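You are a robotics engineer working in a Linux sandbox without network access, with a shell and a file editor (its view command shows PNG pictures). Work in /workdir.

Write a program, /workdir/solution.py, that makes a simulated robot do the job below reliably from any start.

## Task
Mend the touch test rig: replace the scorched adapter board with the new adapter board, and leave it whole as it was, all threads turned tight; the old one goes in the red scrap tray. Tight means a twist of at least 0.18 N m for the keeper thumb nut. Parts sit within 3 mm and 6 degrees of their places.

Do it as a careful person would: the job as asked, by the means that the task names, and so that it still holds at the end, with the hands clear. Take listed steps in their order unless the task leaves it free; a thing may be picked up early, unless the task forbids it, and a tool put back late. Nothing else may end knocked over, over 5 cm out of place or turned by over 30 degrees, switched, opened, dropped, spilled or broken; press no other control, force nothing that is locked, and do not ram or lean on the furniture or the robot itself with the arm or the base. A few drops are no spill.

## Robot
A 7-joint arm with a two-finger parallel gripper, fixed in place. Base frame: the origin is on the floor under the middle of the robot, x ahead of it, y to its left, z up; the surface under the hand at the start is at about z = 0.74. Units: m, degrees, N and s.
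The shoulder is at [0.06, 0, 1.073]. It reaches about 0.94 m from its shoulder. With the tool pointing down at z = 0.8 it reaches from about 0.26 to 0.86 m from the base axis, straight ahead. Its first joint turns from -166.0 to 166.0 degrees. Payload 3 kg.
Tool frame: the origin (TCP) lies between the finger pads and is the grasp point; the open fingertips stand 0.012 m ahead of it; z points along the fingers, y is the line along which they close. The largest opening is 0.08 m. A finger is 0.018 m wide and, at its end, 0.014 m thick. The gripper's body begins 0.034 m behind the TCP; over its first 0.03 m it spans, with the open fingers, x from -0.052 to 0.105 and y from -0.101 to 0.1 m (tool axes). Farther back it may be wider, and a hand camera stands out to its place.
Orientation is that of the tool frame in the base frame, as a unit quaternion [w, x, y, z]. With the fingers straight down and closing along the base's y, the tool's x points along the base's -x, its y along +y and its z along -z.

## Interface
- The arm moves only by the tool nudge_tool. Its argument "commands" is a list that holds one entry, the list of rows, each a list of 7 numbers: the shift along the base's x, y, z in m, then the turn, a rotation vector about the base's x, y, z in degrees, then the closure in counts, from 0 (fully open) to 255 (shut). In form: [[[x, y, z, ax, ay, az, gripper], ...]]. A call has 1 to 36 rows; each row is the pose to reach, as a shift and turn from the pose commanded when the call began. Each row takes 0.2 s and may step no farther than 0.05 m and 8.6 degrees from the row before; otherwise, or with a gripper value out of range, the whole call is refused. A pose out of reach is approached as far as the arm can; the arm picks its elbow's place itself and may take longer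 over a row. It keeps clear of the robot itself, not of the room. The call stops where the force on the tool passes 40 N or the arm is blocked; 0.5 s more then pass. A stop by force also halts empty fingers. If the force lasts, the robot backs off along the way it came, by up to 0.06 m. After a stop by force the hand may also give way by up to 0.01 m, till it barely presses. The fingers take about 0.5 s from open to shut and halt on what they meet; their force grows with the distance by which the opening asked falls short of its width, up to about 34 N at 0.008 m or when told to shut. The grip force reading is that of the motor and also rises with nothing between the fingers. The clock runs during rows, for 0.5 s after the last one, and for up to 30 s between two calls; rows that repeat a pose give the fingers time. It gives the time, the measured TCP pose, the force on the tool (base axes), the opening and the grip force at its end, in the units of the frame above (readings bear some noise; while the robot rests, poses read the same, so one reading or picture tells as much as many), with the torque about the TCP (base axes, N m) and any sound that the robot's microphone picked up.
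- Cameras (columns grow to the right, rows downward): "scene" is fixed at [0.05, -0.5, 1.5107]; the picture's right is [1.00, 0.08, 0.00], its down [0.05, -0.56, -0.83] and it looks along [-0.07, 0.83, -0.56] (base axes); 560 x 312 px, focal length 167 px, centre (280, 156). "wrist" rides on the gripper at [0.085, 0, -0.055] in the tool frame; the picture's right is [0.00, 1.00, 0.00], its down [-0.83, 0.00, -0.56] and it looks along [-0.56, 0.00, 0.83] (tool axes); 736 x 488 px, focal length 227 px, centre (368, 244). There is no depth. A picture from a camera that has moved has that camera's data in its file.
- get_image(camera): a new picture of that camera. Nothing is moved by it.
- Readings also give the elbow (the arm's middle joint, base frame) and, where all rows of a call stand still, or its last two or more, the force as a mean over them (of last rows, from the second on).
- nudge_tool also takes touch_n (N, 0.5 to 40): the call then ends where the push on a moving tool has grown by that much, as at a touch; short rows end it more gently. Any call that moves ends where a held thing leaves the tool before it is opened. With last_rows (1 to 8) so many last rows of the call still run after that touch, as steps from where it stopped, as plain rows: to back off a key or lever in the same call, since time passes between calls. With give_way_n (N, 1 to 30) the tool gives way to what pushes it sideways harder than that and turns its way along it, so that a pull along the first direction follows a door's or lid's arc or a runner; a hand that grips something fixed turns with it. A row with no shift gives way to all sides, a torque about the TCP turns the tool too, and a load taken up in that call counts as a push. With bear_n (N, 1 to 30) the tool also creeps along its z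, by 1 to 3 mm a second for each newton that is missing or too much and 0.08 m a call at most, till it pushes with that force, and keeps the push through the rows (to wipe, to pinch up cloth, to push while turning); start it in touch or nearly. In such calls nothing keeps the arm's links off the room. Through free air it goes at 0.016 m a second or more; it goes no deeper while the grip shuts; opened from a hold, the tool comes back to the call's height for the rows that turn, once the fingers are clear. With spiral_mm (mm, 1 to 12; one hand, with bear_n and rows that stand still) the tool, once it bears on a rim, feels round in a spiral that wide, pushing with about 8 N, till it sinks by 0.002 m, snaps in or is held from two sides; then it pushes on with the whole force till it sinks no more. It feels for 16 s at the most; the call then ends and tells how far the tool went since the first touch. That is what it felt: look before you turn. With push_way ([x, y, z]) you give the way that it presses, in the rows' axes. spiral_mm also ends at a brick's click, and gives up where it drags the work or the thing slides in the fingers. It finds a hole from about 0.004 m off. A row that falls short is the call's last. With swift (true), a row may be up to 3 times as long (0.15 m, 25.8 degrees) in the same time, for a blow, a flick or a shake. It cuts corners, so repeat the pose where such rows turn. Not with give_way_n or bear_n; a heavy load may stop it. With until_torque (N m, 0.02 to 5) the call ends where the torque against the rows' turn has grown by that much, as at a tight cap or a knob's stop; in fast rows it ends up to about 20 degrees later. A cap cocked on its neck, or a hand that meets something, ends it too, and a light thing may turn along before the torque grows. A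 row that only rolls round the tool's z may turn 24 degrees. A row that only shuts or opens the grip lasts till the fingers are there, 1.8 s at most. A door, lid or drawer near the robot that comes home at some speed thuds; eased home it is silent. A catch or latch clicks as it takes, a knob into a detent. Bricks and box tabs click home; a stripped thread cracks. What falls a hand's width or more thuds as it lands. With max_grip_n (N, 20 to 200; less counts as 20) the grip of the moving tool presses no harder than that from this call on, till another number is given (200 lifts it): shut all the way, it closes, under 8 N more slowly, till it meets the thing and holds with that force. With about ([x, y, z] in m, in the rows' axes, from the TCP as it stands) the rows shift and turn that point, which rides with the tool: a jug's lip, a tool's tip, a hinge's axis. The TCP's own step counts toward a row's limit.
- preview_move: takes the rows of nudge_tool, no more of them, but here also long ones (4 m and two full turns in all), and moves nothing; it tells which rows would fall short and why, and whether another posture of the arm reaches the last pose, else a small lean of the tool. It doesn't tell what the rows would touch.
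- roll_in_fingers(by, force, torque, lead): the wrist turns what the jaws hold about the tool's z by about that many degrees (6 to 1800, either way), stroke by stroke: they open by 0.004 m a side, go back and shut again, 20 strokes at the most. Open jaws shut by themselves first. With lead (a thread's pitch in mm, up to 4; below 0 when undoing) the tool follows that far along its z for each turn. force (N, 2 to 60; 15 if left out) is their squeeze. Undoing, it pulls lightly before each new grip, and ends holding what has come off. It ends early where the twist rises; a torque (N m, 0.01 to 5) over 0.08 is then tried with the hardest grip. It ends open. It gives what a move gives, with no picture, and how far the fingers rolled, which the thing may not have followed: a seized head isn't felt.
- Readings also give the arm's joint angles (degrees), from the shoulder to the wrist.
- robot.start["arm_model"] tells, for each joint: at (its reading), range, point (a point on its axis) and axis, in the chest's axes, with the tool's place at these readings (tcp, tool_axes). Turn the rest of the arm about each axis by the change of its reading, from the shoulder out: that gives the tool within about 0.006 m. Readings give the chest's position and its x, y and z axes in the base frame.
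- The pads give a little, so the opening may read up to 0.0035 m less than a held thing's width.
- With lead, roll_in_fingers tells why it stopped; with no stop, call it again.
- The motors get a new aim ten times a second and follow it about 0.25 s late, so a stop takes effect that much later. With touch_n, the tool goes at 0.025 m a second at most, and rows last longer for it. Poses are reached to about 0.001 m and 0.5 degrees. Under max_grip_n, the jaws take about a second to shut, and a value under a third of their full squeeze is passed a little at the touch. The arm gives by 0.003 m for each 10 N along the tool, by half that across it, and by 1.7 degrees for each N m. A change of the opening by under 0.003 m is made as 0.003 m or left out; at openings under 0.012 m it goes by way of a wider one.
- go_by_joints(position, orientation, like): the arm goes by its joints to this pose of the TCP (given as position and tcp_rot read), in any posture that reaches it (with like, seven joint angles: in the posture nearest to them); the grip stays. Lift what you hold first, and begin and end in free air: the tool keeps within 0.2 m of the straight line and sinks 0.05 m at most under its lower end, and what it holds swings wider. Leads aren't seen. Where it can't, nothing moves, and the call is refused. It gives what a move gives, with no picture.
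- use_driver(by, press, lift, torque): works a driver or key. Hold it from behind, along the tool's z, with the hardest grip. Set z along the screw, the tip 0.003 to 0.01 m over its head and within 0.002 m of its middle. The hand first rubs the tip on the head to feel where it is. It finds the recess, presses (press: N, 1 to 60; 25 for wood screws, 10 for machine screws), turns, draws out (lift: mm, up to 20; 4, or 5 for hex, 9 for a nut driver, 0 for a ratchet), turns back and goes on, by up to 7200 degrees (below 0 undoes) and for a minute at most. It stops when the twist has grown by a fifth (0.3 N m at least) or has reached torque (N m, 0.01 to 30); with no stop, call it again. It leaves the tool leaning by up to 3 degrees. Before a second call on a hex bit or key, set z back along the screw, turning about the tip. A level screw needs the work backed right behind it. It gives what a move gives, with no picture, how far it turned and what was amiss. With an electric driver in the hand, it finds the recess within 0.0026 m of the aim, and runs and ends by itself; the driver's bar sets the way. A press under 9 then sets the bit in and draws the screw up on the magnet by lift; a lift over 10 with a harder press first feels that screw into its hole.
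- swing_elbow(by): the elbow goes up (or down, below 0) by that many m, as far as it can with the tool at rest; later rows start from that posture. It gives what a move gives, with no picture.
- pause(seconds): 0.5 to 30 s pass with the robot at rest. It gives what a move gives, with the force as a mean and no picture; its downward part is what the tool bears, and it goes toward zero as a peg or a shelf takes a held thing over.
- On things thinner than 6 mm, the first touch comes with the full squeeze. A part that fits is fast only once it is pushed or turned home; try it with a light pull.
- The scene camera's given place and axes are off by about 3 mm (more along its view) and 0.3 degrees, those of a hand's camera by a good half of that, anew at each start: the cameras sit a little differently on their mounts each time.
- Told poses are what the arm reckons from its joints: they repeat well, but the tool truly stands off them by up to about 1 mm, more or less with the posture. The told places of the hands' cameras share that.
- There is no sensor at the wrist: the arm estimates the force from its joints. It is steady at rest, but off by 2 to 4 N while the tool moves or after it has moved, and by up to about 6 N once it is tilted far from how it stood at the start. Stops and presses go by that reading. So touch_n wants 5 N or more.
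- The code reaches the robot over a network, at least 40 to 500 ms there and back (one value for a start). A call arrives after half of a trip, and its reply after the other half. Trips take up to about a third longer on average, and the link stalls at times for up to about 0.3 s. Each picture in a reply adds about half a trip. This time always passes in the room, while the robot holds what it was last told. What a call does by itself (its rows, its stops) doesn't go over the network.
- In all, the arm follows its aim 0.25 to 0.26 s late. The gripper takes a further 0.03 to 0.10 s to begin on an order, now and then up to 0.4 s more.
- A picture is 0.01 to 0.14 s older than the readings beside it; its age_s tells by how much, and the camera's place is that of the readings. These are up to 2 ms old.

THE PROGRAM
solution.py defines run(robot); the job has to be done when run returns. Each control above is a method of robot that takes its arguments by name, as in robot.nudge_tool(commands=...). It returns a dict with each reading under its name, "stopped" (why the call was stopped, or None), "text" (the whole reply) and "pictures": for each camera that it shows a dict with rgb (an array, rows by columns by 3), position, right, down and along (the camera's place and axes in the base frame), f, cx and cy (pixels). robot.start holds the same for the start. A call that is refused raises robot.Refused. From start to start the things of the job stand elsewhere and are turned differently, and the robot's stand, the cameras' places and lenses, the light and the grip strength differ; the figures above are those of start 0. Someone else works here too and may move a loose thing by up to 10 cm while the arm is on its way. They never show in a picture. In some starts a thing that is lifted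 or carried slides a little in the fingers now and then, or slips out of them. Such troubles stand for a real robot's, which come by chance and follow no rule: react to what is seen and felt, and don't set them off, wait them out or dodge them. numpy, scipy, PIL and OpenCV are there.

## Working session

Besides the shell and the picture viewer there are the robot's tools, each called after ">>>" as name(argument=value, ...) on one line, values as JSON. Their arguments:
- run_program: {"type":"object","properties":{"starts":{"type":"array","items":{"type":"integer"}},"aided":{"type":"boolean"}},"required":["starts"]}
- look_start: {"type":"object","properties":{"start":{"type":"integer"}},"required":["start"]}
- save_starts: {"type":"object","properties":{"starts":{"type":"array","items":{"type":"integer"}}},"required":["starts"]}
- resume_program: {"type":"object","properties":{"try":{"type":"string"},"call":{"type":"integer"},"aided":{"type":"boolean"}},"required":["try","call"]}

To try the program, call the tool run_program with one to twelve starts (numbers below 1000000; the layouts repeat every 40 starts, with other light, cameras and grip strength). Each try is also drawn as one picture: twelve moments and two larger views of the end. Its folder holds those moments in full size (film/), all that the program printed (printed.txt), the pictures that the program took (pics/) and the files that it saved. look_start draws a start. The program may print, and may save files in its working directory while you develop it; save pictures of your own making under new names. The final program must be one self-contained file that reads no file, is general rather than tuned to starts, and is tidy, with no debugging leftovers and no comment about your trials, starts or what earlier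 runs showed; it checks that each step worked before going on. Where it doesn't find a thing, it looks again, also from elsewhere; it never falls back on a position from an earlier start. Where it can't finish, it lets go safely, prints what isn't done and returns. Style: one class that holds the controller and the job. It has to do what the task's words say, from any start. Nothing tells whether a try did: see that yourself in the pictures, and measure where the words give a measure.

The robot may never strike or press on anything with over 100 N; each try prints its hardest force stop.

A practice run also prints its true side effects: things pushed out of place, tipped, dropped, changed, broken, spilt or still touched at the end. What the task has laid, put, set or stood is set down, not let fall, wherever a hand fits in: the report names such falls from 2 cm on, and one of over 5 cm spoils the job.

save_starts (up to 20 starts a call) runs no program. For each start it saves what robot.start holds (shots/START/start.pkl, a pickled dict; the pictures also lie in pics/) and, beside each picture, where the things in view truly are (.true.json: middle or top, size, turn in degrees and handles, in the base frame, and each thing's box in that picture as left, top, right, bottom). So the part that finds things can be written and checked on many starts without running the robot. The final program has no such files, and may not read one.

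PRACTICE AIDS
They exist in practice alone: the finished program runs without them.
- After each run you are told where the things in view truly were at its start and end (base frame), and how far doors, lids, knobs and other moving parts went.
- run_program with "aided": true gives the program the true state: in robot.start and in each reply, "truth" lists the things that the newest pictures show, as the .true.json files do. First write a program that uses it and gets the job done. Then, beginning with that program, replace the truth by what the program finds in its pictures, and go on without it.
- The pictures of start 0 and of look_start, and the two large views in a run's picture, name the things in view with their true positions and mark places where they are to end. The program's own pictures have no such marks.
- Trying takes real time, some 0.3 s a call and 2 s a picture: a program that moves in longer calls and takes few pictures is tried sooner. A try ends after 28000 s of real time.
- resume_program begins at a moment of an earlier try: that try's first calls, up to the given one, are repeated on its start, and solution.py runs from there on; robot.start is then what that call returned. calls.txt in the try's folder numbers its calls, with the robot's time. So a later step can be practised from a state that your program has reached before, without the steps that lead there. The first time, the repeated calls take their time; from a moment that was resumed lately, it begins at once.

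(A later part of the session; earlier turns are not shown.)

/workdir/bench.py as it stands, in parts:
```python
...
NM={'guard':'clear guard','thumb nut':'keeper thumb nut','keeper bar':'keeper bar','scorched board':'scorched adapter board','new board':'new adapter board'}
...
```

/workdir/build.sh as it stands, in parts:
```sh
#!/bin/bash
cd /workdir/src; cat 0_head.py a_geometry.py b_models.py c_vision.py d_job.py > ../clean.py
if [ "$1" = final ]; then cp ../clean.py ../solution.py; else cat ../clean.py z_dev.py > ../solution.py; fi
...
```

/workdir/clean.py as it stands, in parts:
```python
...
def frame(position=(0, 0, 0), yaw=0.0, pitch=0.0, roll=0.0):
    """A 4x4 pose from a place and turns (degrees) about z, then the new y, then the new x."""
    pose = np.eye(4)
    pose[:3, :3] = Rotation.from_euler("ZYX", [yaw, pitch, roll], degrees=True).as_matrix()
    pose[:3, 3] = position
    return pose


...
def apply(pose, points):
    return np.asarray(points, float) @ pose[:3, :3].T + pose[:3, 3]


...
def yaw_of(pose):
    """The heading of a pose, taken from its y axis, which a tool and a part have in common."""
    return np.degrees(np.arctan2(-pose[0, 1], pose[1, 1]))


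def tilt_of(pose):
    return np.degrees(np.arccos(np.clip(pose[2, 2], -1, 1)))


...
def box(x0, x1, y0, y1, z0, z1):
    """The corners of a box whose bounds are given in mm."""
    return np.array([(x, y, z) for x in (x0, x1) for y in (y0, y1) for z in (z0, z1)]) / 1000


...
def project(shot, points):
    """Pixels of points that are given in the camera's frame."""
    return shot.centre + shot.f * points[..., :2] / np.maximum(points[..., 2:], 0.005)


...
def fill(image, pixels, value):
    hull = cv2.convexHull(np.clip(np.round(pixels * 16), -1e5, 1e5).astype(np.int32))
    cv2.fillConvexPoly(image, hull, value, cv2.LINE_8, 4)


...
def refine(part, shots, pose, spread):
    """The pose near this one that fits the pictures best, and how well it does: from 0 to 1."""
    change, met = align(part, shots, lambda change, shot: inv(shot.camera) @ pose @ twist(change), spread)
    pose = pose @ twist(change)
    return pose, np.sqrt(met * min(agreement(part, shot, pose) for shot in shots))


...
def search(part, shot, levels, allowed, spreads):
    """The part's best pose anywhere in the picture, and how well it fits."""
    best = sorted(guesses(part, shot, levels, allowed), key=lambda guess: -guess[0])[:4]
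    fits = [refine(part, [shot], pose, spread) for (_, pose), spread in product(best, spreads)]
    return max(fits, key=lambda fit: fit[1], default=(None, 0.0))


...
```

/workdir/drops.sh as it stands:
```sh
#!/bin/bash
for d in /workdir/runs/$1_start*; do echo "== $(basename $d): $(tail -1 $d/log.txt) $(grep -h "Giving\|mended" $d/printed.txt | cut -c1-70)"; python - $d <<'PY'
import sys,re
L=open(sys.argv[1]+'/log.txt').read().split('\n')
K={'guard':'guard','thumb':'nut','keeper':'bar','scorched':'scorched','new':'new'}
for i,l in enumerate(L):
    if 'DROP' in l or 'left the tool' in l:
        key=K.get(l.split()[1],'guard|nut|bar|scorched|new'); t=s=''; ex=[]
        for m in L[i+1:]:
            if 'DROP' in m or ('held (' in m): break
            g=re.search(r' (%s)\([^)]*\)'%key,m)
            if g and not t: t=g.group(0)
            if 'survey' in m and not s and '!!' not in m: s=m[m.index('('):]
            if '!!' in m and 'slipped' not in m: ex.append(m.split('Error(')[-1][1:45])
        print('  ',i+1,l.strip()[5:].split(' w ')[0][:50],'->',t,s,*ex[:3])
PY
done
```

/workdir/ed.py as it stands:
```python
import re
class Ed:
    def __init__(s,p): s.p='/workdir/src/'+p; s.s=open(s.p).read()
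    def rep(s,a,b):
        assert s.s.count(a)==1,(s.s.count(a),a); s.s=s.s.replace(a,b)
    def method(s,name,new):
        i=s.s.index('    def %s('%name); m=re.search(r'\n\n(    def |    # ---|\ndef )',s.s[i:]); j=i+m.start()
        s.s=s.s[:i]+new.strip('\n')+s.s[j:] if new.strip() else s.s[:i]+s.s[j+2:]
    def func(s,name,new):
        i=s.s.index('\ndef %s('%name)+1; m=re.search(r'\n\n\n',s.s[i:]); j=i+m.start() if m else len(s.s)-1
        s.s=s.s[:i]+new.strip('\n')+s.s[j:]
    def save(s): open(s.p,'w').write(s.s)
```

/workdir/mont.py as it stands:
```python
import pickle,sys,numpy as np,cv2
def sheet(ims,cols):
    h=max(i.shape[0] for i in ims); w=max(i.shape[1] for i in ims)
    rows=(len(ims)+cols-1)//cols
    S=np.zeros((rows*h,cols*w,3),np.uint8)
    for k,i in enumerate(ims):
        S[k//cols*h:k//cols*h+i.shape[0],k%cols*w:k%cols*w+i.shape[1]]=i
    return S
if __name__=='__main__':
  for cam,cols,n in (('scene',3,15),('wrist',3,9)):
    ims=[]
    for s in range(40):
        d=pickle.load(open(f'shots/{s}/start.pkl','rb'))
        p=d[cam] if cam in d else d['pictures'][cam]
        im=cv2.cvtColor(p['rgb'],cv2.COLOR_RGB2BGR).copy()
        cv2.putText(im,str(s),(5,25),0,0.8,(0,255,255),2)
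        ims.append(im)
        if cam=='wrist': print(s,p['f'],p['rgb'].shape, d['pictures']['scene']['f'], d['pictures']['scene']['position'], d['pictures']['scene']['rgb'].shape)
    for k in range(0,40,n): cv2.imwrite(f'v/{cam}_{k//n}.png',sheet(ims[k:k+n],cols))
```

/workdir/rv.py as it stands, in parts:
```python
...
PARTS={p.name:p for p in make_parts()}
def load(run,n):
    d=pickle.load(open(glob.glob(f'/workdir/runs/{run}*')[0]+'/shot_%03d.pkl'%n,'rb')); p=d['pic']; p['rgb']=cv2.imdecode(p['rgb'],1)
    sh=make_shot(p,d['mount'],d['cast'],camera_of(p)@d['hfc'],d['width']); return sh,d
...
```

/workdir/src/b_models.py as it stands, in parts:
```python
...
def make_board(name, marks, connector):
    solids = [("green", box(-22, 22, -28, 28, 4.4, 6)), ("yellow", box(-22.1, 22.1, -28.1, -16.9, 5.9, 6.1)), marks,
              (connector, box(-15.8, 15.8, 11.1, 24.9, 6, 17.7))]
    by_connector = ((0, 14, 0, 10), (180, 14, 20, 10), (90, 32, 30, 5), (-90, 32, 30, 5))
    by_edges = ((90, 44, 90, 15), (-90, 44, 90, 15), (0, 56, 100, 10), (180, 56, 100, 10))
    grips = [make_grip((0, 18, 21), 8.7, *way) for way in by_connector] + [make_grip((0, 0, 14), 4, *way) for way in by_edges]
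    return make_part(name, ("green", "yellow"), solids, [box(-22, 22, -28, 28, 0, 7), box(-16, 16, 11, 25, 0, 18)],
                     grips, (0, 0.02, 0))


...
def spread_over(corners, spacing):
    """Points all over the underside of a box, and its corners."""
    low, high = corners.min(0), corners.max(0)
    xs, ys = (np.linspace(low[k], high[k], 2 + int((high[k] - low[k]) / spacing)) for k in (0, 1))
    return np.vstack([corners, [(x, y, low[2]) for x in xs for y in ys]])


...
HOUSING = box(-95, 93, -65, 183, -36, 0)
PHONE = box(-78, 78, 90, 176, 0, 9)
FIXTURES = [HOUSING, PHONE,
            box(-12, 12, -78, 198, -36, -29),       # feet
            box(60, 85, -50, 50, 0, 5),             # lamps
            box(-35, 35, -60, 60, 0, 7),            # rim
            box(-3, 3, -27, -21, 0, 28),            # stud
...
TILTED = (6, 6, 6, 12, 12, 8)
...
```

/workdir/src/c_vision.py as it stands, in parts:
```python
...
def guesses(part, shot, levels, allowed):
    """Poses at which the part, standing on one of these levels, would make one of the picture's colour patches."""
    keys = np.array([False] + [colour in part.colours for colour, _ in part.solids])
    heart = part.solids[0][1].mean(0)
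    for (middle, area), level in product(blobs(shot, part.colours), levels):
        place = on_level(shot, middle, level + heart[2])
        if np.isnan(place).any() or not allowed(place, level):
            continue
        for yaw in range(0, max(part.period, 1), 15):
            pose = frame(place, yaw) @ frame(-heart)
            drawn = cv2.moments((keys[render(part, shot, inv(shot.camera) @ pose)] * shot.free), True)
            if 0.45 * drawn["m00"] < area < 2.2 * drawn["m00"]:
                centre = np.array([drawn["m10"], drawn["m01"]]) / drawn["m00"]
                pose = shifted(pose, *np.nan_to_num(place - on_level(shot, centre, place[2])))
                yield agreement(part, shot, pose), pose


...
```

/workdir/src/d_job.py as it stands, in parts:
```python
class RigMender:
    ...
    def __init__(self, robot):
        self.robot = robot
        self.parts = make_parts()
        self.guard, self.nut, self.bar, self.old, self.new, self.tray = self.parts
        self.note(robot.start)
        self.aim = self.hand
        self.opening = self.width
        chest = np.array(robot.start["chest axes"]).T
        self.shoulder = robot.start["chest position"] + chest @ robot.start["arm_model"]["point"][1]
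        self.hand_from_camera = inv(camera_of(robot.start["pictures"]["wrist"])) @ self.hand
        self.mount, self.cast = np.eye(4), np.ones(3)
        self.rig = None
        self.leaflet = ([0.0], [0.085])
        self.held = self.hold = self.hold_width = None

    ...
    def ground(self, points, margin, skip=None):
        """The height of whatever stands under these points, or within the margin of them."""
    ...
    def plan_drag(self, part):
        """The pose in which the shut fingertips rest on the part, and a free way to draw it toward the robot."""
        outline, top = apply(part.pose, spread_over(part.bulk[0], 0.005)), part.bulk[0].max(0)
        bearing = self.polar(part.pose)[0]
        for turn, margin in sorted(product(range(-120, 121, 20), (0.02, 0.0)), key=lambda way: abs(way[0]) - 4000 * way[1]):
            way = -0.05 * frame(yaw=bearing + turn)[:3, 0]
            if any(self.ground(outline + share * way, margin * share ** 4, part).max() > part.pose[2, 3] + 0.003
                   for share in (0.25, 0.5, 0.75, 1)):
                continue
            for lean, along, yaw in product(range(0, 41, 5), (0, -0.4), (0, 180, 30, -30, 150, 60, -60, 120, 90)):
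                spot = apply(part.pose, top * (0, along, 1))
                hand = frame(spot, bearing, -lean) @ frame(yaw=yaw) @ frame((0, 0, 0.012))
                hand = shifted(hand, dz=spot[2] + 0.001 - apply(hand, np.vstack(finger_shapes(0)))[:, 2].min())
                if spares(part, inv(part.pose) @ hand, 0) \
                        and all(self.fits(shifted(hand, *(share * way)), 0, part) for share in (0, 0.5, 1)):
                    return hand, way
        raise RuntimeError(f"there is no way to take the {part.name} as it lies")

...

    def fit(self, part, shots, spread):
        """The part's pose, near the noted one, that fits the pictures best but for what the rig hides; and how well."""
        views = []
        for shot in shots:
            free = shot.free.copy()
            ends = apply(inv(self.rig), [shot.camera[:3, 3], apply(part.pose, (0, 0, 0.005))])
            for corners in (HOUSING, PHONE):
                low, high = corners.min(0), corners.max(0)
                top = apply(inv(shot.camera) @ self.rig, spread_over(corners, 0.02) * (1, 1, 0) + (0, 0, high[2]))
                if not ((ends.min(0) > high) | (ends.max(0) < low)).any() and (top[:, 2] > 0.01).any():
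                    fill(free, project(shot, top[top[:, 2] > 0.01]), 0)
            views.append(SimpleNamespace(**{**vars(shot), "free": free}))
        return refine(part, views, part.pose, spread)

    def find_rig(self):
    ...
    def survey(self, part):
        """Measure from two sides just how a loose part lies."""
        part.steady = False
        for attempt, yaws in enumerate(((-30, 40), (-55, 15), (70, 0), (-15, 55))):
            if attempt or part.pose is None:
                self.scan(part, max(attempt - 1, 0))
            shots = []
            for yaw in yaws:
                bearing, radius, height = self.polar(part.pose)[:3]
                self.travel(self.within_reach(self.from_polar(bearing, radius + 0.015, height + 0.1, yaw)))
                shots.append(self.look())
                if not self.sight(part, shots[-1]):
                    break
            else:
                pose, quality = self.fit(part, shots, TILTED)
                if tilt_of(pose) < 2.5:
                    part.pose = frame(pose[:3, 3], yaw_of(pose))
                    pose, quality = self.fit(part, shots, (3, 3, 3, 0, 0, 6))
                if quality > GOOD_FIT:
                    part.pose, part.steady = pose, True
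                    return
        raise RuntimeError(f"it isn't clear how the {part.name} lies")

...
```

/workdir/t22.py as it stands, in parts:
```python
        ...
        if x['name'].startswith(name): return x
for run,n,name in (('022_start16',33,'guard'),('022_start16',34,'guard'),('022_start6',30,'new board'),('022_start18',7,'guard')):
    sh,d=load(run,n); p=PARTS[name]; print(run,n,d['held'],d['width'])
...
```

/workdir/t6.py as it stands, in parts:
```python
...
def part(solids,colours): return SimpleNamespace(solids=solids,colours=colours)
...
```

```bash
cd /workdir && ./drops.sh 023 | sed 's/keeper //; s/thumb //; s/ board//g; s/row [0-9]* //; s/\.\([] ]\)/\1/g; s/  */ /g' | cut -c1-190
```

```text
== 023_start21: end t=729 real=388 calls=412 The rig is mended.
 19 guard from [ 1 -0 42] -> guard(-1, -1, 27, 0, 0) (-4.7 0.2 1.3 y0.1 t5.8)
 35 guard from [-60 -28 19] -> guard(-61, -17, 29, 0, 6) (-62.9 -16.9 3.3 y0.4 t0.0)
 81 bar from [-53 18 24] -> bar(-54, 6, 4, 22, 180) (-53.5 6.5 0.0 y22.0 t0.0)
 98 bar from [-52 6 27] -> bar(-52, 5, 4, 14, 180) (-50.7 5.2 -0.4 y13.9 t0.0)
 151 new from [-74 377 -19] -> new(-72, 384, -27, -115, 0) (-71.5 383.9 -35.4 y-115.4 t0.0)
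 169 new from [-71 383 -23] -> new(-71, 384, -27, -115, 0) (-71.5 384.3 -36.0 y-115.2 t0.0)
 229 nut from [-35 -30 37] -> nut(-48, -28, 7, -174, 0) (-48.0 -28.4 0.4 y105.9 t0.0)
 247 nut from [-66 -32 19] -> nut(-65, -34, 7, 142, 0) (-64.2 -34.1 -0.2 y46.1 t0.0)
== 023_start25: end t=832 real=445 calls=424 The rig is mended.
 19 guard from [ 0 0 42] -> guard(1, -1, 27, 0, 0) (-3.2 1.3 1.3 y0.4 t4.7)
 35 guard from [-27 -1 44] -> guard(2, 2, 31, -8, 0) (2.7 2.9 4.8 y-7.9 t0.0)
 67 nut from [ 0 -25 40] -> nut(1, -25, 28, 158, 0) (-0.4 -23.9 20.7 y128.6 t0.0)
 99 bar from [-35 5 30] -> bar(-13, -4, 10, -8, 0) (-12.9 -3.0 5.9 y-8.4 t2.9)
 115 bar from [-51 20 25] -> bar(-40, 7, 8, 1, 21) (-39.4 7.0 3.9 y1.2 t19.1)
 165 new from [-30 132 21] -> new(-44, 140, 11, 31, 8) (-44.4 141.1 3.9 y31.0 t9.2) the new isn't where it was") the new isn't where it was") the new isn't where it was")
 252 new from [-2 60 22] -> new(-17, 86, 12, 21, 8) (-19.1 86.3 3.5 y21.0 t8.0)
== 023_start26: end t=711 real=397 calls=392 The rig is mended.
 19 l 18 [] stopped in row 5: the held thing left the -> guard(0, -1, 27, 0, 0) (-3.5 -0.4 1.3 y0.5 t4.4)
 77 scorched from [ 18 -134 7] -> scorched(17, -146, -27, -1, 0) (16.9 -145.6 -35.5 y-0.7 t0.0)
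 93 scorched from [ 1 -257 1] -> scorched(7, -217, -13, -1, 44) (7.2 -222.4 -19.0 y-0.8 t43.9)
 144 new from [ 40 210 21] -> new(44, 219, -27, 91, 0) (44.2 219.4 -35.9 y91.1 t0.0)
 160 new from [ 45 220 9] -> new(45, 219, -27, 91, 0) (44.9 219.8 -35.9 y91.1 t0.0)
 176 l 219 [] stopped in row 18: the held thing left th -> new(4, 23, 13, 1, 0) (3.4 24.0 3.9 y1.3 t0.0)
 237 guard from [-58 -43 19] -> guard(-51, -96, 14, 1, 31) (-54.8 -82.9 -7.5 y1.5 t31.3)
 252 guard from [-59 -94 15] -> guard(-55, -104, 12, 8, 29) (-58.5 -91.8 -9.7 y7.3 t28.5)
== 023_start27: end t=545 real=288 calls=269 Giving up: it isn't clear how the new lies Not done: put the ne
 19 guard from [ 1 0 42] -> guard(-1, 0, 27, 0, 0) (5.7 0.3 0.6 y-0.5 t6.4)
 35 guard from [-60 -28 19] -> guard(-83, 0, 25, 18, 0) (-86.1 -0.5 -0.5 y17.8 t5.2)
 66 nut from [ -0 -24 40] -> nut(0, -24, 28, 159, 0) (-0.1 -23.8 21.2 y122.7 t0.0)
 84 nut from [ 0 -24 40] -> nut(0, -24, 28, -41, 0) (-0.2 -24.0 21.6 y128.8 t0.0)
 116 bar from [ -0 -24 40] -> bar(-1, -24, 10, 1, 0) (0.7 -22.7 5.8 y0.9 t9.5)
 165 new from [-57 181 22] -> new(-43, 246, -25, 113, 4) (-42.5 247.7 -34.2 y112.3 t4.6)
 180 new from [ -3 139 23] -> new(-10, 129, 9, 61, 0) it isn't clear how the new lies")
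== 023_start28: end t=424 real=231 calls=240 Giving up: it isn't clear how the new lies Not done: put the ne
 19 guard from [ 0 -0 42] -> guard(0, 1, 27, 0, 0) (0.8 1.1 -0.2 y0.1 t0.0)
 36 guard from [-60 -28 19] -> guard(-64, -17, 25, -1, 0) (-69.7 -16.4 -1.3 y0.2 t7.9)
 67 nut from [-71 -36 20] -> nut(-56, -32, 7, -168, 0) (-55.7 -32.6 -0.5 y149.9 t0.0)
 111 scorched from [ 6 -230 4] -> scorched(20, -203, -15, -12, 33) (18.7 -208.6 -23.9 y-11.7 t32.6)
 126 scorched from [ 4 -257 17] -> scorched(15, -204, -16, 7, 32) (15.0 -209.4 -24.2 y7.6 t31.5)
 162 new from [ 26 147 21] -> new(26, 149, 9, 67, 0) it isn't clear how the new lies")
== 023_start29: end t=643 real=364 calls=387 Giving up: it isn't clear how the guard lies Not done: snap the guard
 61 scorched from [ -8 -285 2] -> scorched(-3, -262, -23, 2, 0) (-2.4 -261.7 -31.8 y1.7 t0.0)
 85 new from [14 39 19] -> new(4, 40, 14, 16, 3) (3.8 40.9 5.2 y16.1 t4.0)
 100 new from [ 4 41 21] -> new(4, 37, 14, 16, 3) (3.6 38.5 4.8 y16.1 t3.8)
 129 bar from [ 0 -23 40] -> bar(-14, -11, 10, -18, 0) (-13.8 -10.9 6.1 y-18.5 t0.0)
 147 bar from [-14 -11 40] -> bar(-11, -13, 10, -19, 0) (-11.2 -12.6 5.8 y-19.2 t0.0)
 193 nut from [-72 -35 16] -> (-71.5 -35.4 -0.2 y125.1 t0.0)
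 209 nut from [-71 -35 16] -> (-71.0 -35.8 -0.3 y123.4 t0.0)
 253 guard from [-61 -20 30] -> guard(-214, -50, -11, -53, 148) it isn't clear how the guard lies")
== 023_start31: end t=259 real=145 calls=125 Giving up: it isn't clear how the nut lies Not done: take the t
 34 nut from [-36 -30 38] -> nut(-20, -22, 13, 179, 90) it isn't clear how the thumb nut lies")
== 023_start6: end t=248 real=149 calls=133 Giving up: there is no way to take the bar as it lies Not done
 48 bar from [-53 18 23] -> bar(-57, 8, 4, -6, 180) (-57.2 8.1 0.1 y-6.1 t3.9) the keeper bar had to be drawn nearer first' there is no way to take the keeper bar as it
```

```bash
cd /workdir && python - <<'EOF'
from ed import Ed
e=Ed('b_models.py')
e.rep('''PHONE = box(-78, 78, 90, 176, 0, 9)
FIXTURES = [HOUSING, PHONE,
''','''FIXTURES = [HOUSING,
            box(-61, 61, 89, 97, 0, 6),             # the phone's clamps
            box(-61, 61, 168, 176, 0, 6),
''')
e.save()
e=Ed('d_job.py')
e.method('fit','''
    def fit(self, part, shots, spread):
        """The part's pose, near the noted one, that fits the pictures best but for what the rig hides; and how well."""
        low, high = HOUSING.min(0), HOUSING.max(0)
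        views = []
        for shot in shots:
            free = shot.free.copy()
            ends = apply(inv(self.rig), [shot.camera[:3, 3], apply(part.pose, (0, 0, 0.005))])
            top = apply(inv(shot.camera) @ self.rig, spread_over(HOUSING * (1, 1, 0), 0.02))
            if not ((ends.min(0) > high) | (ends.max(0) < low)).any() and (top[:, 2] > 0.01).any():
                fill(free, project(shot, top[top[:, 2] > 0.01]), 0)
            views.append(SimpleNamespace(**{**vars(shot), "free": free}))
        return refine(part, views, part.pose, spread)
''')
e.rep('''            if any(self.ground(outline + share * way, margin * share ** 4, part).max() > part.pose[2, 3] + 0.003
                   for share in (0.25, 0.5, 0.75, 1)):
                continue
''','''            swept = [outline + share * way for share in (0.25, 0.5, 0.75, 1)]
            heights = np.append(self.ground(np.vstack(swept), 0, part), self.ground(swept[-1], margin, part).max())
            if np.abs(heights - part.pose[2, 3]).max() > 0.003:
                continue
''')
e.save()
EOF
./build.sh; cat > bench3.py <<'EOF'
from bench import *
import re
def pairs():
    for D in sorted(glob.glob('/workdir/runs/0*')):
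        if not os.path.exists(D+'/log.txt') or int(D.split('/')[-1][:3])<19: continue
        n=0
        for l in open(D+'/log.txt'):
            m=re.search(r'\[pic (\d+)\]',l)
            if m: n=int(m.group(1))
            m=re.match(r' *survey (guard|thumb nut|keeper bar|scorched board|new board) ',l)
            if m: yield D.split('/')[-1],n,m.group(1)
def two(a):
    run,n,name=a; (s1,_),(s2,d)=load(run+'/',n-1),load(run+'/',n)
    t=[x for x in d['truth'] or [] if x['name']==NM[name] and 'centre' in x]
    if not t: return
    t=t[0]; part=PARTS[name]; j=object.__new__(RigMender); j.rig=d['rig']; part.pose=d['poses'][name]
    cz={'guard':25.5,'thumb nut':7.5,'keeper bar':4.5}.get(name,9)/1000
    A,qa=j.fit(part,[s1,s2],TILTED); heart=part.solids[0][1].mean(0)
    part.pose=frame(apply(A,heart),yaw_of(A))@frame(-heart); B,qb=j.fit(part,[s1,s2],(3,3,3,0,0,6))
    e=lambda P: round(norm(apply(P,(0,0,cz))-t['centre'])*1e3,1)
    return name[:9],run[2:3]+run[9:],n,'true',t['tilt'],'tilt %.1f dq %.3f q %.2f'%(tilt_of(A),qa-qb,qa),e(A),e(B)
if __name__=='__main__':
    with Pool(2) as P: R=[r for r in P.map(two,list(pairs()),4) if r]
    for r in sorted(R):
        if (r[4]%180>1 and r[4]<12) or (r[4]%180<=1 and float(r[5].split()[1])>2): print(*r)
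    print(len(R))
EOF
python bench3.py
```

```text
1109 clean.pymultiprocessing.pool.RemoteTraceback: 
"""
Traceback (most recent call last):
  File "/workdir/bench3.py", line 13, in two
    run,n,name=a; (s1,_),(s2,d)=load(run+'/',n-1),load(run+'/',n)
                                ~~~~^^^^^^^^^^^^^
  File "/workdir/rv.py", line 6, in load
    d=pickle.load(open(glob.glob(f'/workdir/runs/{run}*')[0]+'/shot_%03d.pkl'%n,'rb')); p=d['pic']; p['rgb']=cv2.imdecode(p['rgb'],1)
                  ~~~~^^^^^^^^^^^^^^^^^^^^^^^^^^^^^^^^^^^^^^^^^^^^^^^^^^^^^^^^^^^^^^^
NotADirectoryError: [Errno 20] Not a directory: '/workdir/runs/019_start22/rows.txt/shot_021.pkl'
"""

The above exception was the direct cause of the following exception:

Traceback (most recent call last):
  File "/workdir/bench3.py", line 23, in <module>
    with Pool(2) as P: R=[r for r in P.map(two,list(pairs()),4) if r]
                                     ~~~~~^^^^^^^^^^^^^^^^^^^^^
NotADirectoryError: [Errno 20] Not a directory: '/workdir/runs/019_start22/rows.txt/shot_021.pkl'
```

```bash
cd /workdir && cat > t23.py <<'EOF'
from rv import *
import re
ims=[]
def crop(run,n,name,z=3,half=50):
    sh,d=load(run,n); t=[x for x in d['truth'] if name in x['name']][0]
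    c=project(sh,apply(inv(sh.camera),t['centre'])).round().astype(int)
    M=np.float32([[z,0,-(c[0]-half)*z],[0,z,-(c[1]-half)*z]])
    im=np.clip(cv2.warpAffine(sh.image,M,(2*half*z,2*half*z),flags=cv2.INTER_CUBIC)[...,::-1]*190,0,255).astype(np.uint8).copy()
    cv2.putText(im,'%s %d t%d'%(run[4:],n,t['tilt']),(4,16),0,0.5,(0,255,255),1); return im
def after(run,line,k=1):
    L=open(f'runs/{run}/log.txt').read().split('\n')[line:]
    return [int(m.group(1)) for l in L for m in [re.search(r'\[pic (\d+)\]',l)] if m][k]
ims=[crop('023_start21',after('023_start21',81),'bar'),crop('023_start25',after('023_start25',99),'bar'),crop('023_start31',after('023_start31',34,0),'nut'),crop('023_start29',after('023_start29',253,0),'guard',1,150),crop('022_start16',37,'guard',1,150)]
cv2.imwrite('v/a.png',np.hstack(ims))
EOF
python t23.py
```

```text
(no output)
```

View /workdir/v/a.png

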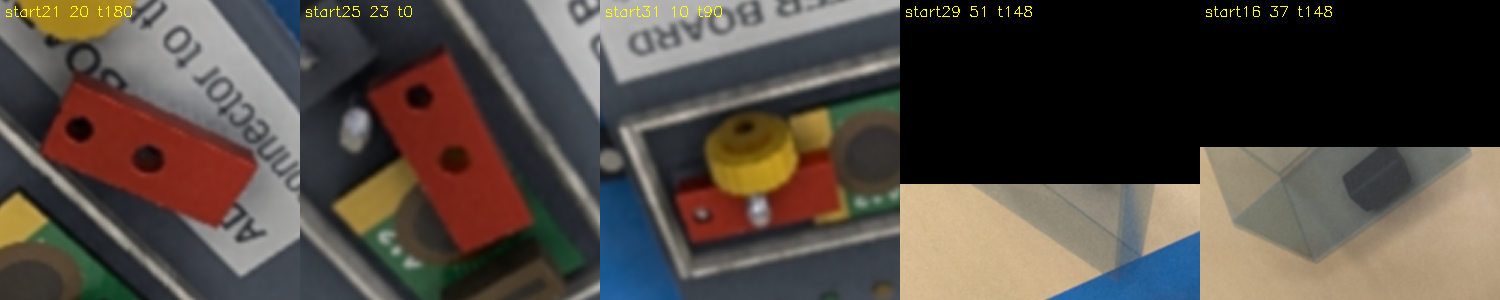

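```bash
cd /workdir && sed -i "s#glob.glob(f'/workdir/runs/{run}\*')\[0\]+#f'/workdir/runs/{run}'+#" rv.py && sed -i "s#run+'/'#run#g" bench3.py && python bench3.py
```

```text
guard 222 8 true 0 tilt 2.9 dq 0.007 q 0.87 1.7 1.0
guard 321 8 true 0 tilt 5.4 dq 0.002 q 0.90 1.3 0.6
guard 321 11 true 6 tilt 0.4 dq 0.000 q 0.88 1.8 1.9
guard 325 8 true 0 tilt 4.4 dq 0.006 q 0.81 2.3 1.1
guard 326 8 true 0 tilt 4.4 dq -0.001 q 0.78 1.2 0.2
guard 327 8 true 0 tilt 6.2 dq 0.010 q 0.77 3.8 1.3
guard 327 11 true 0 tilt 5.2 dq 0.032 q 0.91 1.1 1.2
guard 328 11 true 0 tilt 8.0 dq 0.102 q 0.89 2.4 2.4
keeper ba 325 23 true 0 tilt 3.1 dq -0.018 q 0.88 1.3 1.3
keeper ba 327 26 true 0 tilt 8.5 dq 0.048 q 0.82 1.3 1.1
keeper ba 36 14 true 180 tilt 3.8 dq -0.012 q 0.87 0.9 0.7
new board 220 19 true 5 tilt 4.2 dq 0.084 q 0.89 0.6 0.7
new board 325 37 true 8 tilt 9.1 dq 0.074 q 0.85 2.4 2.0
new board 325 40 true 8 tilt 9.8 dq 0.119 q 0.88 1.6 1.4
new board 325 43 true 8 tilt 9.6 dq 0.125 q 0.88 2.0 1.7
new board 325 46 true 8 tilt 9.6 dq 0.120 q 0.88 2.0 1.7
new board 325 49 true 8 tilt 9.5 dq 0.126 q 0.88 2.0 1.7
new board 325 52 true 8 tilt 9.9 dq 0.121 q 0.88 1.8 1.6
new board 325 55 true 8 tilt 9.7 dq 0.108 q 0.88 1.7 1.6
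new board 325 58 true 8 tilt 8.0 dq 0.074 q 0.88 1.3 1.5
new board 327 34 true 6 tilt 6.3 dq 0.082 q 0.84 0.7 0.8
new board 327 37 true 4 tilt 4.6 dq 0.061 q 0.86 1.1 1.2
new board 329 22 true 3 tilt 4.1 dq 0.052 q 0.88 0.2 0.3
new board 329 25 true 3 tilt 3.8 dq 0.038 q 0.88 0.5 0.7
thumb nut 329 46 true 0 tilt 2.1 dq 0.016 q 0.89 0.4 0.5
102
```

```bash
cd /workdir && python - <<'EOF'
from ed import Ed
e=Ed('d_job.py')
e.rep('''                if tilt_of(pose) < 2.5:
                    part.pose = frame(pose[:3, 3], yaw_of(pose))
''','''                if tilt_of(pose) < part.tilt_noise:
                    part.pose = frame(apply(pose, part.heart), yaw_of(pose)) @ frame(-part.heart)
''')
e.save()
e=Ed('b_models.py')
e.func('make_part','''
def make_part(name, colours, solids, bulk, grips=(), seat=None, period=360, tilt_noise=12.0):
    """A thing to be found. It is told by its `colours`; `solids` are the convex pieces that show, `bulk` the boxes it
    fills, `grips` the ways to hold it, the plainest first, `seat` its place in the rig, `period` its symmetry and
    `tilt_noise` the tilt that the pictures can't tell from none."""
    return SimpleNamespace(name=name, colours=colours, solids=solids, heart=solids[0][1].mean(0), bulk=bulk, grips=grips,
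                           seat=None if seat is None else frame(seat), period=period, tilt_noise=tilt_noise,
                           pose=None, steady=False, doubts=0)
''')
e.rep("grips, (0, 0.02, 0))","grips, (0, 0.02, 0), tilt_noise=2.5)")
e.save()
e=Ed('c_vision.py')
e.rep("    heart = part.solids[0][1].mean(0)\n","")
e.rep("level + heart[2]","level + part.heart[2]")
e.rep("frame(-heart)","frame(-part.heart)")
e.save()
EOF
sed -i "s/^DROP = .*/DROP = {}/" src/z_dev.py; ./build.sh
```

```text
1110 clean.py
```

>>> run_program(starts=[46,56,61,64,72,74,75,77,78,52,68,71], aided=true)

```text
start 46: the program ran to its end; ended at 559 s after 309 calls; force stops 0; side effects: none; picture: runs/024_start46/film.png
truly, at the start (base frame, m): new adapter board middle [0.623, 0.536, 0.755], turned -79.0 degrees; keeper bar middle [0.664, 0.162, 0.786], turned -90.0 degrees; keeper thumb nut middle [0.664, 0.161, 0.798], turned -90.0 degrees; clear guard middle [0.664, 0.185, 0.802], turned -90.0 degrees; scorched adapter board middle [0.664, 0.205, 0.785], turned -90.0 degrees; red scrap tray top [0.654, -0.1, 0.744], turned -90.0 degrees; red scrap tray middle [0.654, -0.1, 0.752], turned -90.0 degrees
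truly, at the end (base frame, m): new adapter board middle [0.664, 0.205, 0.785], turned -90.0 degrees; keeper bar middle [0.664, 0.162, 0.786], turned -90.0 degrees; keeper thumb nut middle [0.664, 0.161, 0.798], turned 29.0 degrees; clear guard middle [0.664, 0.185, 0.802], turned -90.0 degrees; scorched adapter board middle [0.654, -0.106, 0.753], turned -91.0 degrees; red scrap tray top [0.654, -0.1, 0.744], turned -90.0 degrees; red scrap tray middle [0.654, -0.1, 0.752], turned -90.0 degrees; test rig leaflet middle [0.908, 0.211, 0.873], turned -103.0 degrees
Trying again: the new board has to be taken anew.
Trying again: the keeper bar isn't where it was.
Trying again: the keeper bar has to be taken anew.
The rig is mended.

start 56: the program ran to its end; ended at 564 s after 309 calls; force stops 0; side effects: none; picture: runs/024_start56/film.png
truly, at the start (base frame, m): new adapter board middle [0.283, 0.815, 0.749], turned 22.0 degrees; keeper bar middle [0.426, 0.584, 0.786], turned -45.0 degrees; keeper thumb nut middle [0.427, 0.583, 0.798], turned -45.0 degrees; clear guard middle [0.41, 0.6, 0.802], turned -45.0 degrees; scorched adapter board middle [0.395, 0.614, 0.785], turned -45.0 degrees; red scrap tray top [0.604, 0.392, 0.744], turned -45.0 degrees; red scrap tray middle [0.604, 0.392, 0.752], turned -45.0 degrees
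truly, at the end (base frame, m): new adapter board middle [0.396, 0.614, 0.785], turned -44.0 degrees; keeper bar middle [0.427, 0.583, 0.786], turned -45.0 degrees; keeper thumb nut middle [0.426, 0.583, 0.798], turned 71.0 degrees; clear guard middle [0.41, 0.6, 0.802], turned -45.0 degrees; scorched adapter board middle [0.607, 0.386, 0.753], turned -46.0 degrees; red scrap tray top [0.604, 0.392, 0.744], turned -45.0 degrees; red scrap tray middle [0.604, 0.392, 0.752], turned -45.0 degrees; test rig leaflet middle [0.536, 0.863, 0.873], turned -47.0 degrees
Trying again: the new board has to be taken anew.
Trying again: the keeper bar isn't where it was.
Trying again: the keeper bar has to be taken anew.
Trying again: the keeper bar slipped out of the fingers.
The rig is mended.

start 61: the program ran to its end; ended at 577 s after 294 calls; force stops 0; side effects: none; picture: runs/024_start61/film.png
truly, at the start (base frame, m): new adapter board middle [0.171, 0.738, 0.749], turned -130.0 degrees; keeper bar middle [0.497, 0.513, 0.786], turned -45.0 degrees; keeper thumb nut middle [0.497, 0.513, 0.798], turned -45.0 degrees; clear guard middle [0.48, 0.53, 0.802], turned -45.0 degrees; scorched adapter board middle [0.466, 0.544, 0.785], turned -45.0 degrees; red scrap tray top [0.675, 0.321, 0.744], turned -45.0 degrees
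truly, at the end (base frame, m): new adapter board middle [0.466, 0.544, 0.785], turned -45.0 degrees; keeper bar middle [0.497, 0.512, 0.786], turned -45.0 degrees; keeper thumb nut middle [0.497, 0.513, 0.798], turned 57.0 degrees; clear guard middle [0.48, 0.53, 0.802], turned -45.0 degrees; scorched adapter board middle [0.679, 0.316, 0.753], turned -47.0 degrees; red scrap tray top [0.675, 0.321, 0.744], turned -45.0 degrees; red scrap tray middle [0.675, 0.321, 0.752], turned -45.0 degrees; test rig leaflet middle [0.634, 0.689, 0.873], turned -51.0 degrees
Trying again: the new board has to be taken anew.
Trying again: the guard slipped out of the fingers.
The rig is mended.

start 64: the program ran to its end; ended at 498 s after 287 calls; force stops 0; side effects: none; picture: runs/024_start64/film.png
truly, at the start (base frame, m): new adapter board middle [0.822, 0.356, 0.749], turned 125.0 degrees; keeper bar middle [0.764, 0.112, 0.786], turned -90.0 degrees; clear guard middle [0.764, 0.135, 0.802], turned -90.0 degrees; scorched adapter board middle [0.764, 0.155, 0.785], turned -90.0 degrees; red scrap tray top [0.754, -0.15, 0.744], turned -90.0 degrees; red scrap tray middle [0.754, -0.15, 0.752], turned -90.0 degrees
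truly, at the end (base frame, m): new adapter board middle [0.764, 0.155, 0.785], turned -90.0 degrees; keeper bar middle [0.763, 0.112, 0.786], turned -90.0 degrees; keeper thumb nut middle [0.764, 0.111, 0.798], turned 24.0 degrees; clear guard middle [0.764, 0.135, 0.802], turned -90.0 degrees; scorched adapter board middle [0.755, -0.158, 0.753], turned -90.0 degrees; red scrap tray top [0.754, -0.15, 0.744], turned -90.0 degrees; red scrap tray middle [0.754, -0.15, 0.752], turned -90.0 degrees; test rig leaflet middle [0.996, 0.126, 0.873], turned -91.0 degrees
Trying again: the new board had to be drawn nearer first.
Trying again: the new board has to be taken anew.
The rig is mended.

start 72: the program ran to its end; ended at 581 s after 293 calls; force stops 1, the hardest at 40 N; side effects: none; picture: runs/024_start72/film.png
truly, at the start (base frame, m): new adapter board middle [0.472, 0.548, 0.749], turned 169.0 degrees; keeper bar middle [0.614, 0.162, 0.786], turned -90.0 degrees; clear guard middle [0.614, 0.185, 0.802], turned -90.0 degrees; scorched adapter board middle [0.614, 0.205, 0.785], turned -90.0 degrees; red scrap tray top [0.604, -0.1, 0.744], turned -90.0 degrees
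truly, at the end (base frame, m): new adapter board middle [0.614, 0.205, 0.785], turned -90.0 degrees; keeper bar middle [0.614, 0.161, 0.786], turned -90.0 degrees; keeper thumb nut middle [0.614, 0.161, 0.798], turned 24.0 degrees; clear guard middle [0.614, 0.185, 0.802], turned -90.0 degrees; scorched adapter board middle [0.604, -0.105, 0.753], turned -92.0 degrees; red scrap tray top [0.604, -0.1, 0.744], turned -90.0 degrees; test rig leaflet middle [0.828, 0.143, 0.873], turned -105.0 degrees; red scrap tray middle [0.604, -0.1, 0.752], turned -90.0 degrees
Trying again: the new board has to be taken anew.
The rig is mended.

start 74: the program ran to its end; ended at 543 s after 270 calls; force stops 0; side effects: none; picture: runs/024_start74/film.png
truly, at the start (base frame, m): new adapter board middle [0.59, 0.45, 0.751], turned -15.0 degrees; keeper bar middle [0.664, 0.062, 0.786], turned -90.0 degrees; keeper thumb nut middle [0.664, 0.061, 0.798], turned -90.0 degrees; clear guard middle [0.664, 0.085, 0.802], turned -90.0 degrees; scorched adapter board middle [0.664, 0.105, 0.785], turned -90.0 degrees; red scrap tray top [0.654, -0.2, 0.744], turned -90.0 degrees; red scrap tray middle [0.654, -0.2, 0.752], turned -90.0 degrees
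truly, at the end (base frame, m): new adapter board middle [0.664, 0.105, 0.785], turned -90.0 degrees; keeper bar middle [0.664, 0.061, 0.786], turned -90.0 degrees; keeper thumb nut middle [0.664, 0.061, 0.798], turned 13.0 degrees; clear guard middle [0.664, 0.085, 0.802], turned -90.0 degrees; scorched adapter board middle [0.655, -0.21, 0.753], turned -91.0 degrees; red scrap tray top [0.654, -0.2, 0.744], turned -90.0 degrees; test rig leaflet middle [0.903, 0.158, 0.873], turned -90.0 degrees; red scrap tray middle [0.654, -0.2, 0.752], turned -90.0 degrees
The rig is mended.

start 75: the program ran to its end; ended at 538 s after 320 calls; force stops 0; side effects: none; picture: runs/024_start75/film.png
truly, at the start (base frame, m): new adapter board middle [0.829, -0.095, 0.749], turned 80.0 degrees; keeper bar middle [0.548, -0.391, 0.786], turned -135.0 degrees; keeper thumb nut middle [0.548, -0.391, 0.798], turned -135.0 degrees; clear guard middle [0.565, -0.374, 0.802], turned -135.0 degrees; scorched adapter board middle [0.579, -0.36, 0.785], turned -135.0 degrees; red scrap tray top [0.356, -0.569, 0.744], turned -135.0 degrees; red scrap tray middle [0.356, -0.569, 0.752], turned -135.0 degrees
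truly, at the end (base frame, m): new adapter board middle [0.579, -0.36, 0.785], turned -135.0 degrees; keeper bar middle [0.548, -0.391, 0.786], turned -135.0 degrees; keeper thumb nut middle [0.548, -0.391, 0.798], turned -34.0 degrees; clear guard middle [0.565, -0.374, 0.802], turned -135.0 degrees; scorched adapter board middle [0.353, -0.573, 0.753], turned -137.0 degrees; red scrap tray top [0.356, -0.569, 0.744], turned -135.0 degrees; test rig leaflet middle [0.777, -0.493, 0.873], turned -142.0 degrees; red scrap tray middle [0.356, -0.569, 0.752], turned -135.0 degrees
Trying again: the scorched board slipped out of the fingers.
Trying again: the new board isn't where it was.
The rig is mended.

start 77: the program ran to its end; ended at 500 s after 269 calls; force stops 0; side effects: none; picture: runs/024_start77/film.png
truly, at the start (base frame, m): new adapter board middle [0.182, 0.668, 0.749], turned 111.0 degrees; keeper bar middle [0.532, 0.478, 0.786], turned -45.0 degrees; keeper thumb nut middle [0.533, 0.477, 0.798], turned -45.0 degrees; clear guard middle [0.516, 0.494, 0.802], turned -45.0 degrees; scorched adapter board middle [0.501, 0.508, 0.785], turned -45.0 degrees; red scrap tray top [0.71, 0.286, 0.744], turned -45.0 degrees
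truly, at the end (base frame, m): new adapter board middle [0.502, 0.508, 0.785], turned -45.0 degrees; keeper bar middle [0.532, 0.478, 0.786], turned -45.0 degrees; keeper thumb nut middle [0.533, 0.477, 0.798], turned 52.0 degrees; clear guard middle [0.516, 0.494, 0.802], turned -45.0 degrees; scorched adapter board middle [0.716, 0.281, 0.753], turned -46.0 degrees; red scrap tray top [0.71, 0.286, 0.744], turned -45.0 degrees; test rig leaflet middle [0.695, 0.634, 0.873], turned -53.0 degrees; red scrap tray middle [0.71, 0.286, 0.752], turned -45.0 degrees
The rig is mended.

start 78: the program ran to its end; ended at 525 s after 293 calls; force stops 1, the hardest at 40 N; side effects: none; picture: runs/024_start78/film.png
truly, at the start (base frame, m): new adapter board middle [0.558, 0.315, 0.749], turned -147.0 degrees; keeper bar middle [0.664, 0.062, 0.786], turned -90.0 degrees; keeper thumb nut middle [0.664, 0.061, 0.798], turned -90.0 degrees; clear guard middle [0.664, 0.085, 0.802], turned -90.0 degrees; scorched adapter board middle [0.664, 0.105, 0.785], turned -90.0 degrees; red scrap tray top [0.654, -0.2, 0.744], turned -90.0 degrees
truly, at the end (base frame, m): new adapter board middle [0.664, 0.105, 0.785], turned -90.0 degrees; keeper bar middle [0.664, 0.061, 0.786], turned -90.0 degrees; keeper thumb nut middle [0.664, 0.061, 0.798], turned 18.0 degrees; clear guard middle [0.664, 0.085, 0.802], turned -90.0 degrees; scorched adapter board middle [0.653, -0.205, 0.753], turned -91.0 degrees; red scrap tray top [0.654, -0.2, 0.744], turned -90.0 degrees; red scrap tray middle [0.654, -0.2, 0.752], turned -90.0 degrees; test rig leaflet middle [0.915, 0.195, 0.873], turned -92.0 degrees
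Trying again: the new board has to be taken anew.
Trying again: the guard isn't where it was.
The rig is mended.

start 52: the program ran to its end; ended at 553 s after 287 calls; force stops 0; side effects: none; picture: runs/024_start52/film.png
truly, at the start (base frame, m): new adapter board middle [0.221, 0.785, 0.751], turned 58.0 degrees; keeper bar middle [0.532, 0.548, 0.786], turned -45.0 degrees; keeper thumb nut middle [0.533, 0.548, 0.798], turned -45.0 degrees; clear guard middle [0.516, 0.565, 0.802], turned -45.0 degrees; scorched adapter board middle [0.501, 0.579, 0.785], turned -45.0 degrees; red scrap tray top [0.71, 0.356, 0.744], turned -45.0 degrees
truly, at the end (base frame, m): new adapter board middle [0.502, 0.579, 0.785], turned -45.0 degrees; keeper bar middle [0.532, 0.548, 0.786], turned -45.0 degrees; keeper thumb nut middle [0.533, 0.548, 0.798], turned 64.0 degrees; clear guard middle [0.516, 0.565, 0.802], turned -45.0 degrees; scorched adapter board middle [0.717, 0.351, 0.753], turned -46.0 degrees; red scrap tray top [0.71, 0.356, 0.744], turned -45.0 degrees; red scrap tray middle [0.71, 0.356, 0.752], turned -45.0 degrees
Trying again: the new board slipped out of the fingers.
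Trying again: the new board has to be taken anew.
The rig is mended.

start 68: the program ran to its end; ended at 484 s after 278 calls; force stops 0; side effects: none; picture: runs/024_start68/film.png
truly, at the start (base frame, m): new adapter board middle [0.683, 0.498, 0.749], turned 33.0 degrees; keeper bar middle [0.664, 0.212, 0.786], turned -90.0 degrees; keeper thumb nut middle [0.664, 0.211, 0.798], turned -90.0 degrees; clear guard middle [0.664, 0.235, 0.802], turned -90.0 degrees; scorched adapter board middle [0.664, 0.255, 0.785], turned -90.0 degrees; red scrap tray top [0.654, -0.05, 0.744], turned -90.0 degrees; red scrap tray middle [0.654, -0.05, 0.752], turned -90.0 degrees
truly, at the end (base frame, m): new adapter board middle [0.664, 0.255, 0.785], turned -90.0 degrees; keeper bar middle [0.664, 0.211, 0.786], turned -90.0 degrees; keeper thumb nut middle [0.664, 0.211, 0.798], turned -147.0 degrees; clear guard middle [0.664, 0.235, 0.802], turned -90.0 degrees; scorched adapter board middle [0.654, -0.059, 0.753], turned -91.0 degrees; red scrap tray top [0.654, -0.05, 0.744], turned -90.0 degrees; red scrap tray middle [0.654, -0.05, 0.752], turned -90.0 degrees; test rig leaflet middle [0.88, 0.369, 0.873], turned -93.0 degrees
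The rig is mended.

start 71: the program ran to its end; ended at 501 s after 281 calls; force stops 0; side effects: none; picture: runs/024_start71/film.png
truly, at the start (base frame, m): new adapter board middle [0.226, 0.795, 0.749], turned 107.0 degrees; keeper bar middle [0.426, 0.584, 0.786], turned -45.0 degrees; keeper thumb nut middle [0.427, 0.583, 0.798], turned -45.0 degrees; clear guard middle [0.41, 0.6, 0.802], turned -45.0 degrees; scorched adapter board middle [0.395, 0.614, 0.785], turned -45.0 degrees; red scrap tray top [0.604, 0.392, 0.744], turned -45.0 degrees; red scrap tray middle [0.604, 0.392, 0.752], turned -45.0 degrees
truly, at the end (base frame, m): new adapter board middle [0.396, 0.615, 0.785], turned -45.0 degrees; keeper bar middle [0.427, 0.583, 0.786], turned -45.0 degrees; keeper thumb nut middle [0.426, 0.583, 0.798], turned 65.0 degrees; clear guard middle [0.41, 0.6, 0.802], turned -45.0 degrees; scorched adapter board middle [0.609, 0.387, 0.753], turned -46.0 degrees; red scrap tray top [0.604, 0.392, 0.744], turned -45.0 degrees; red scrap tray middle [0.604, 0.392, 0.752], turned -45.0 degrees; test rig leaflet middle [0.569, 0.815, 0.873], turned -56.0 degrees
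Trying again: the new board has to be taken anew.
The rig is mended.
```

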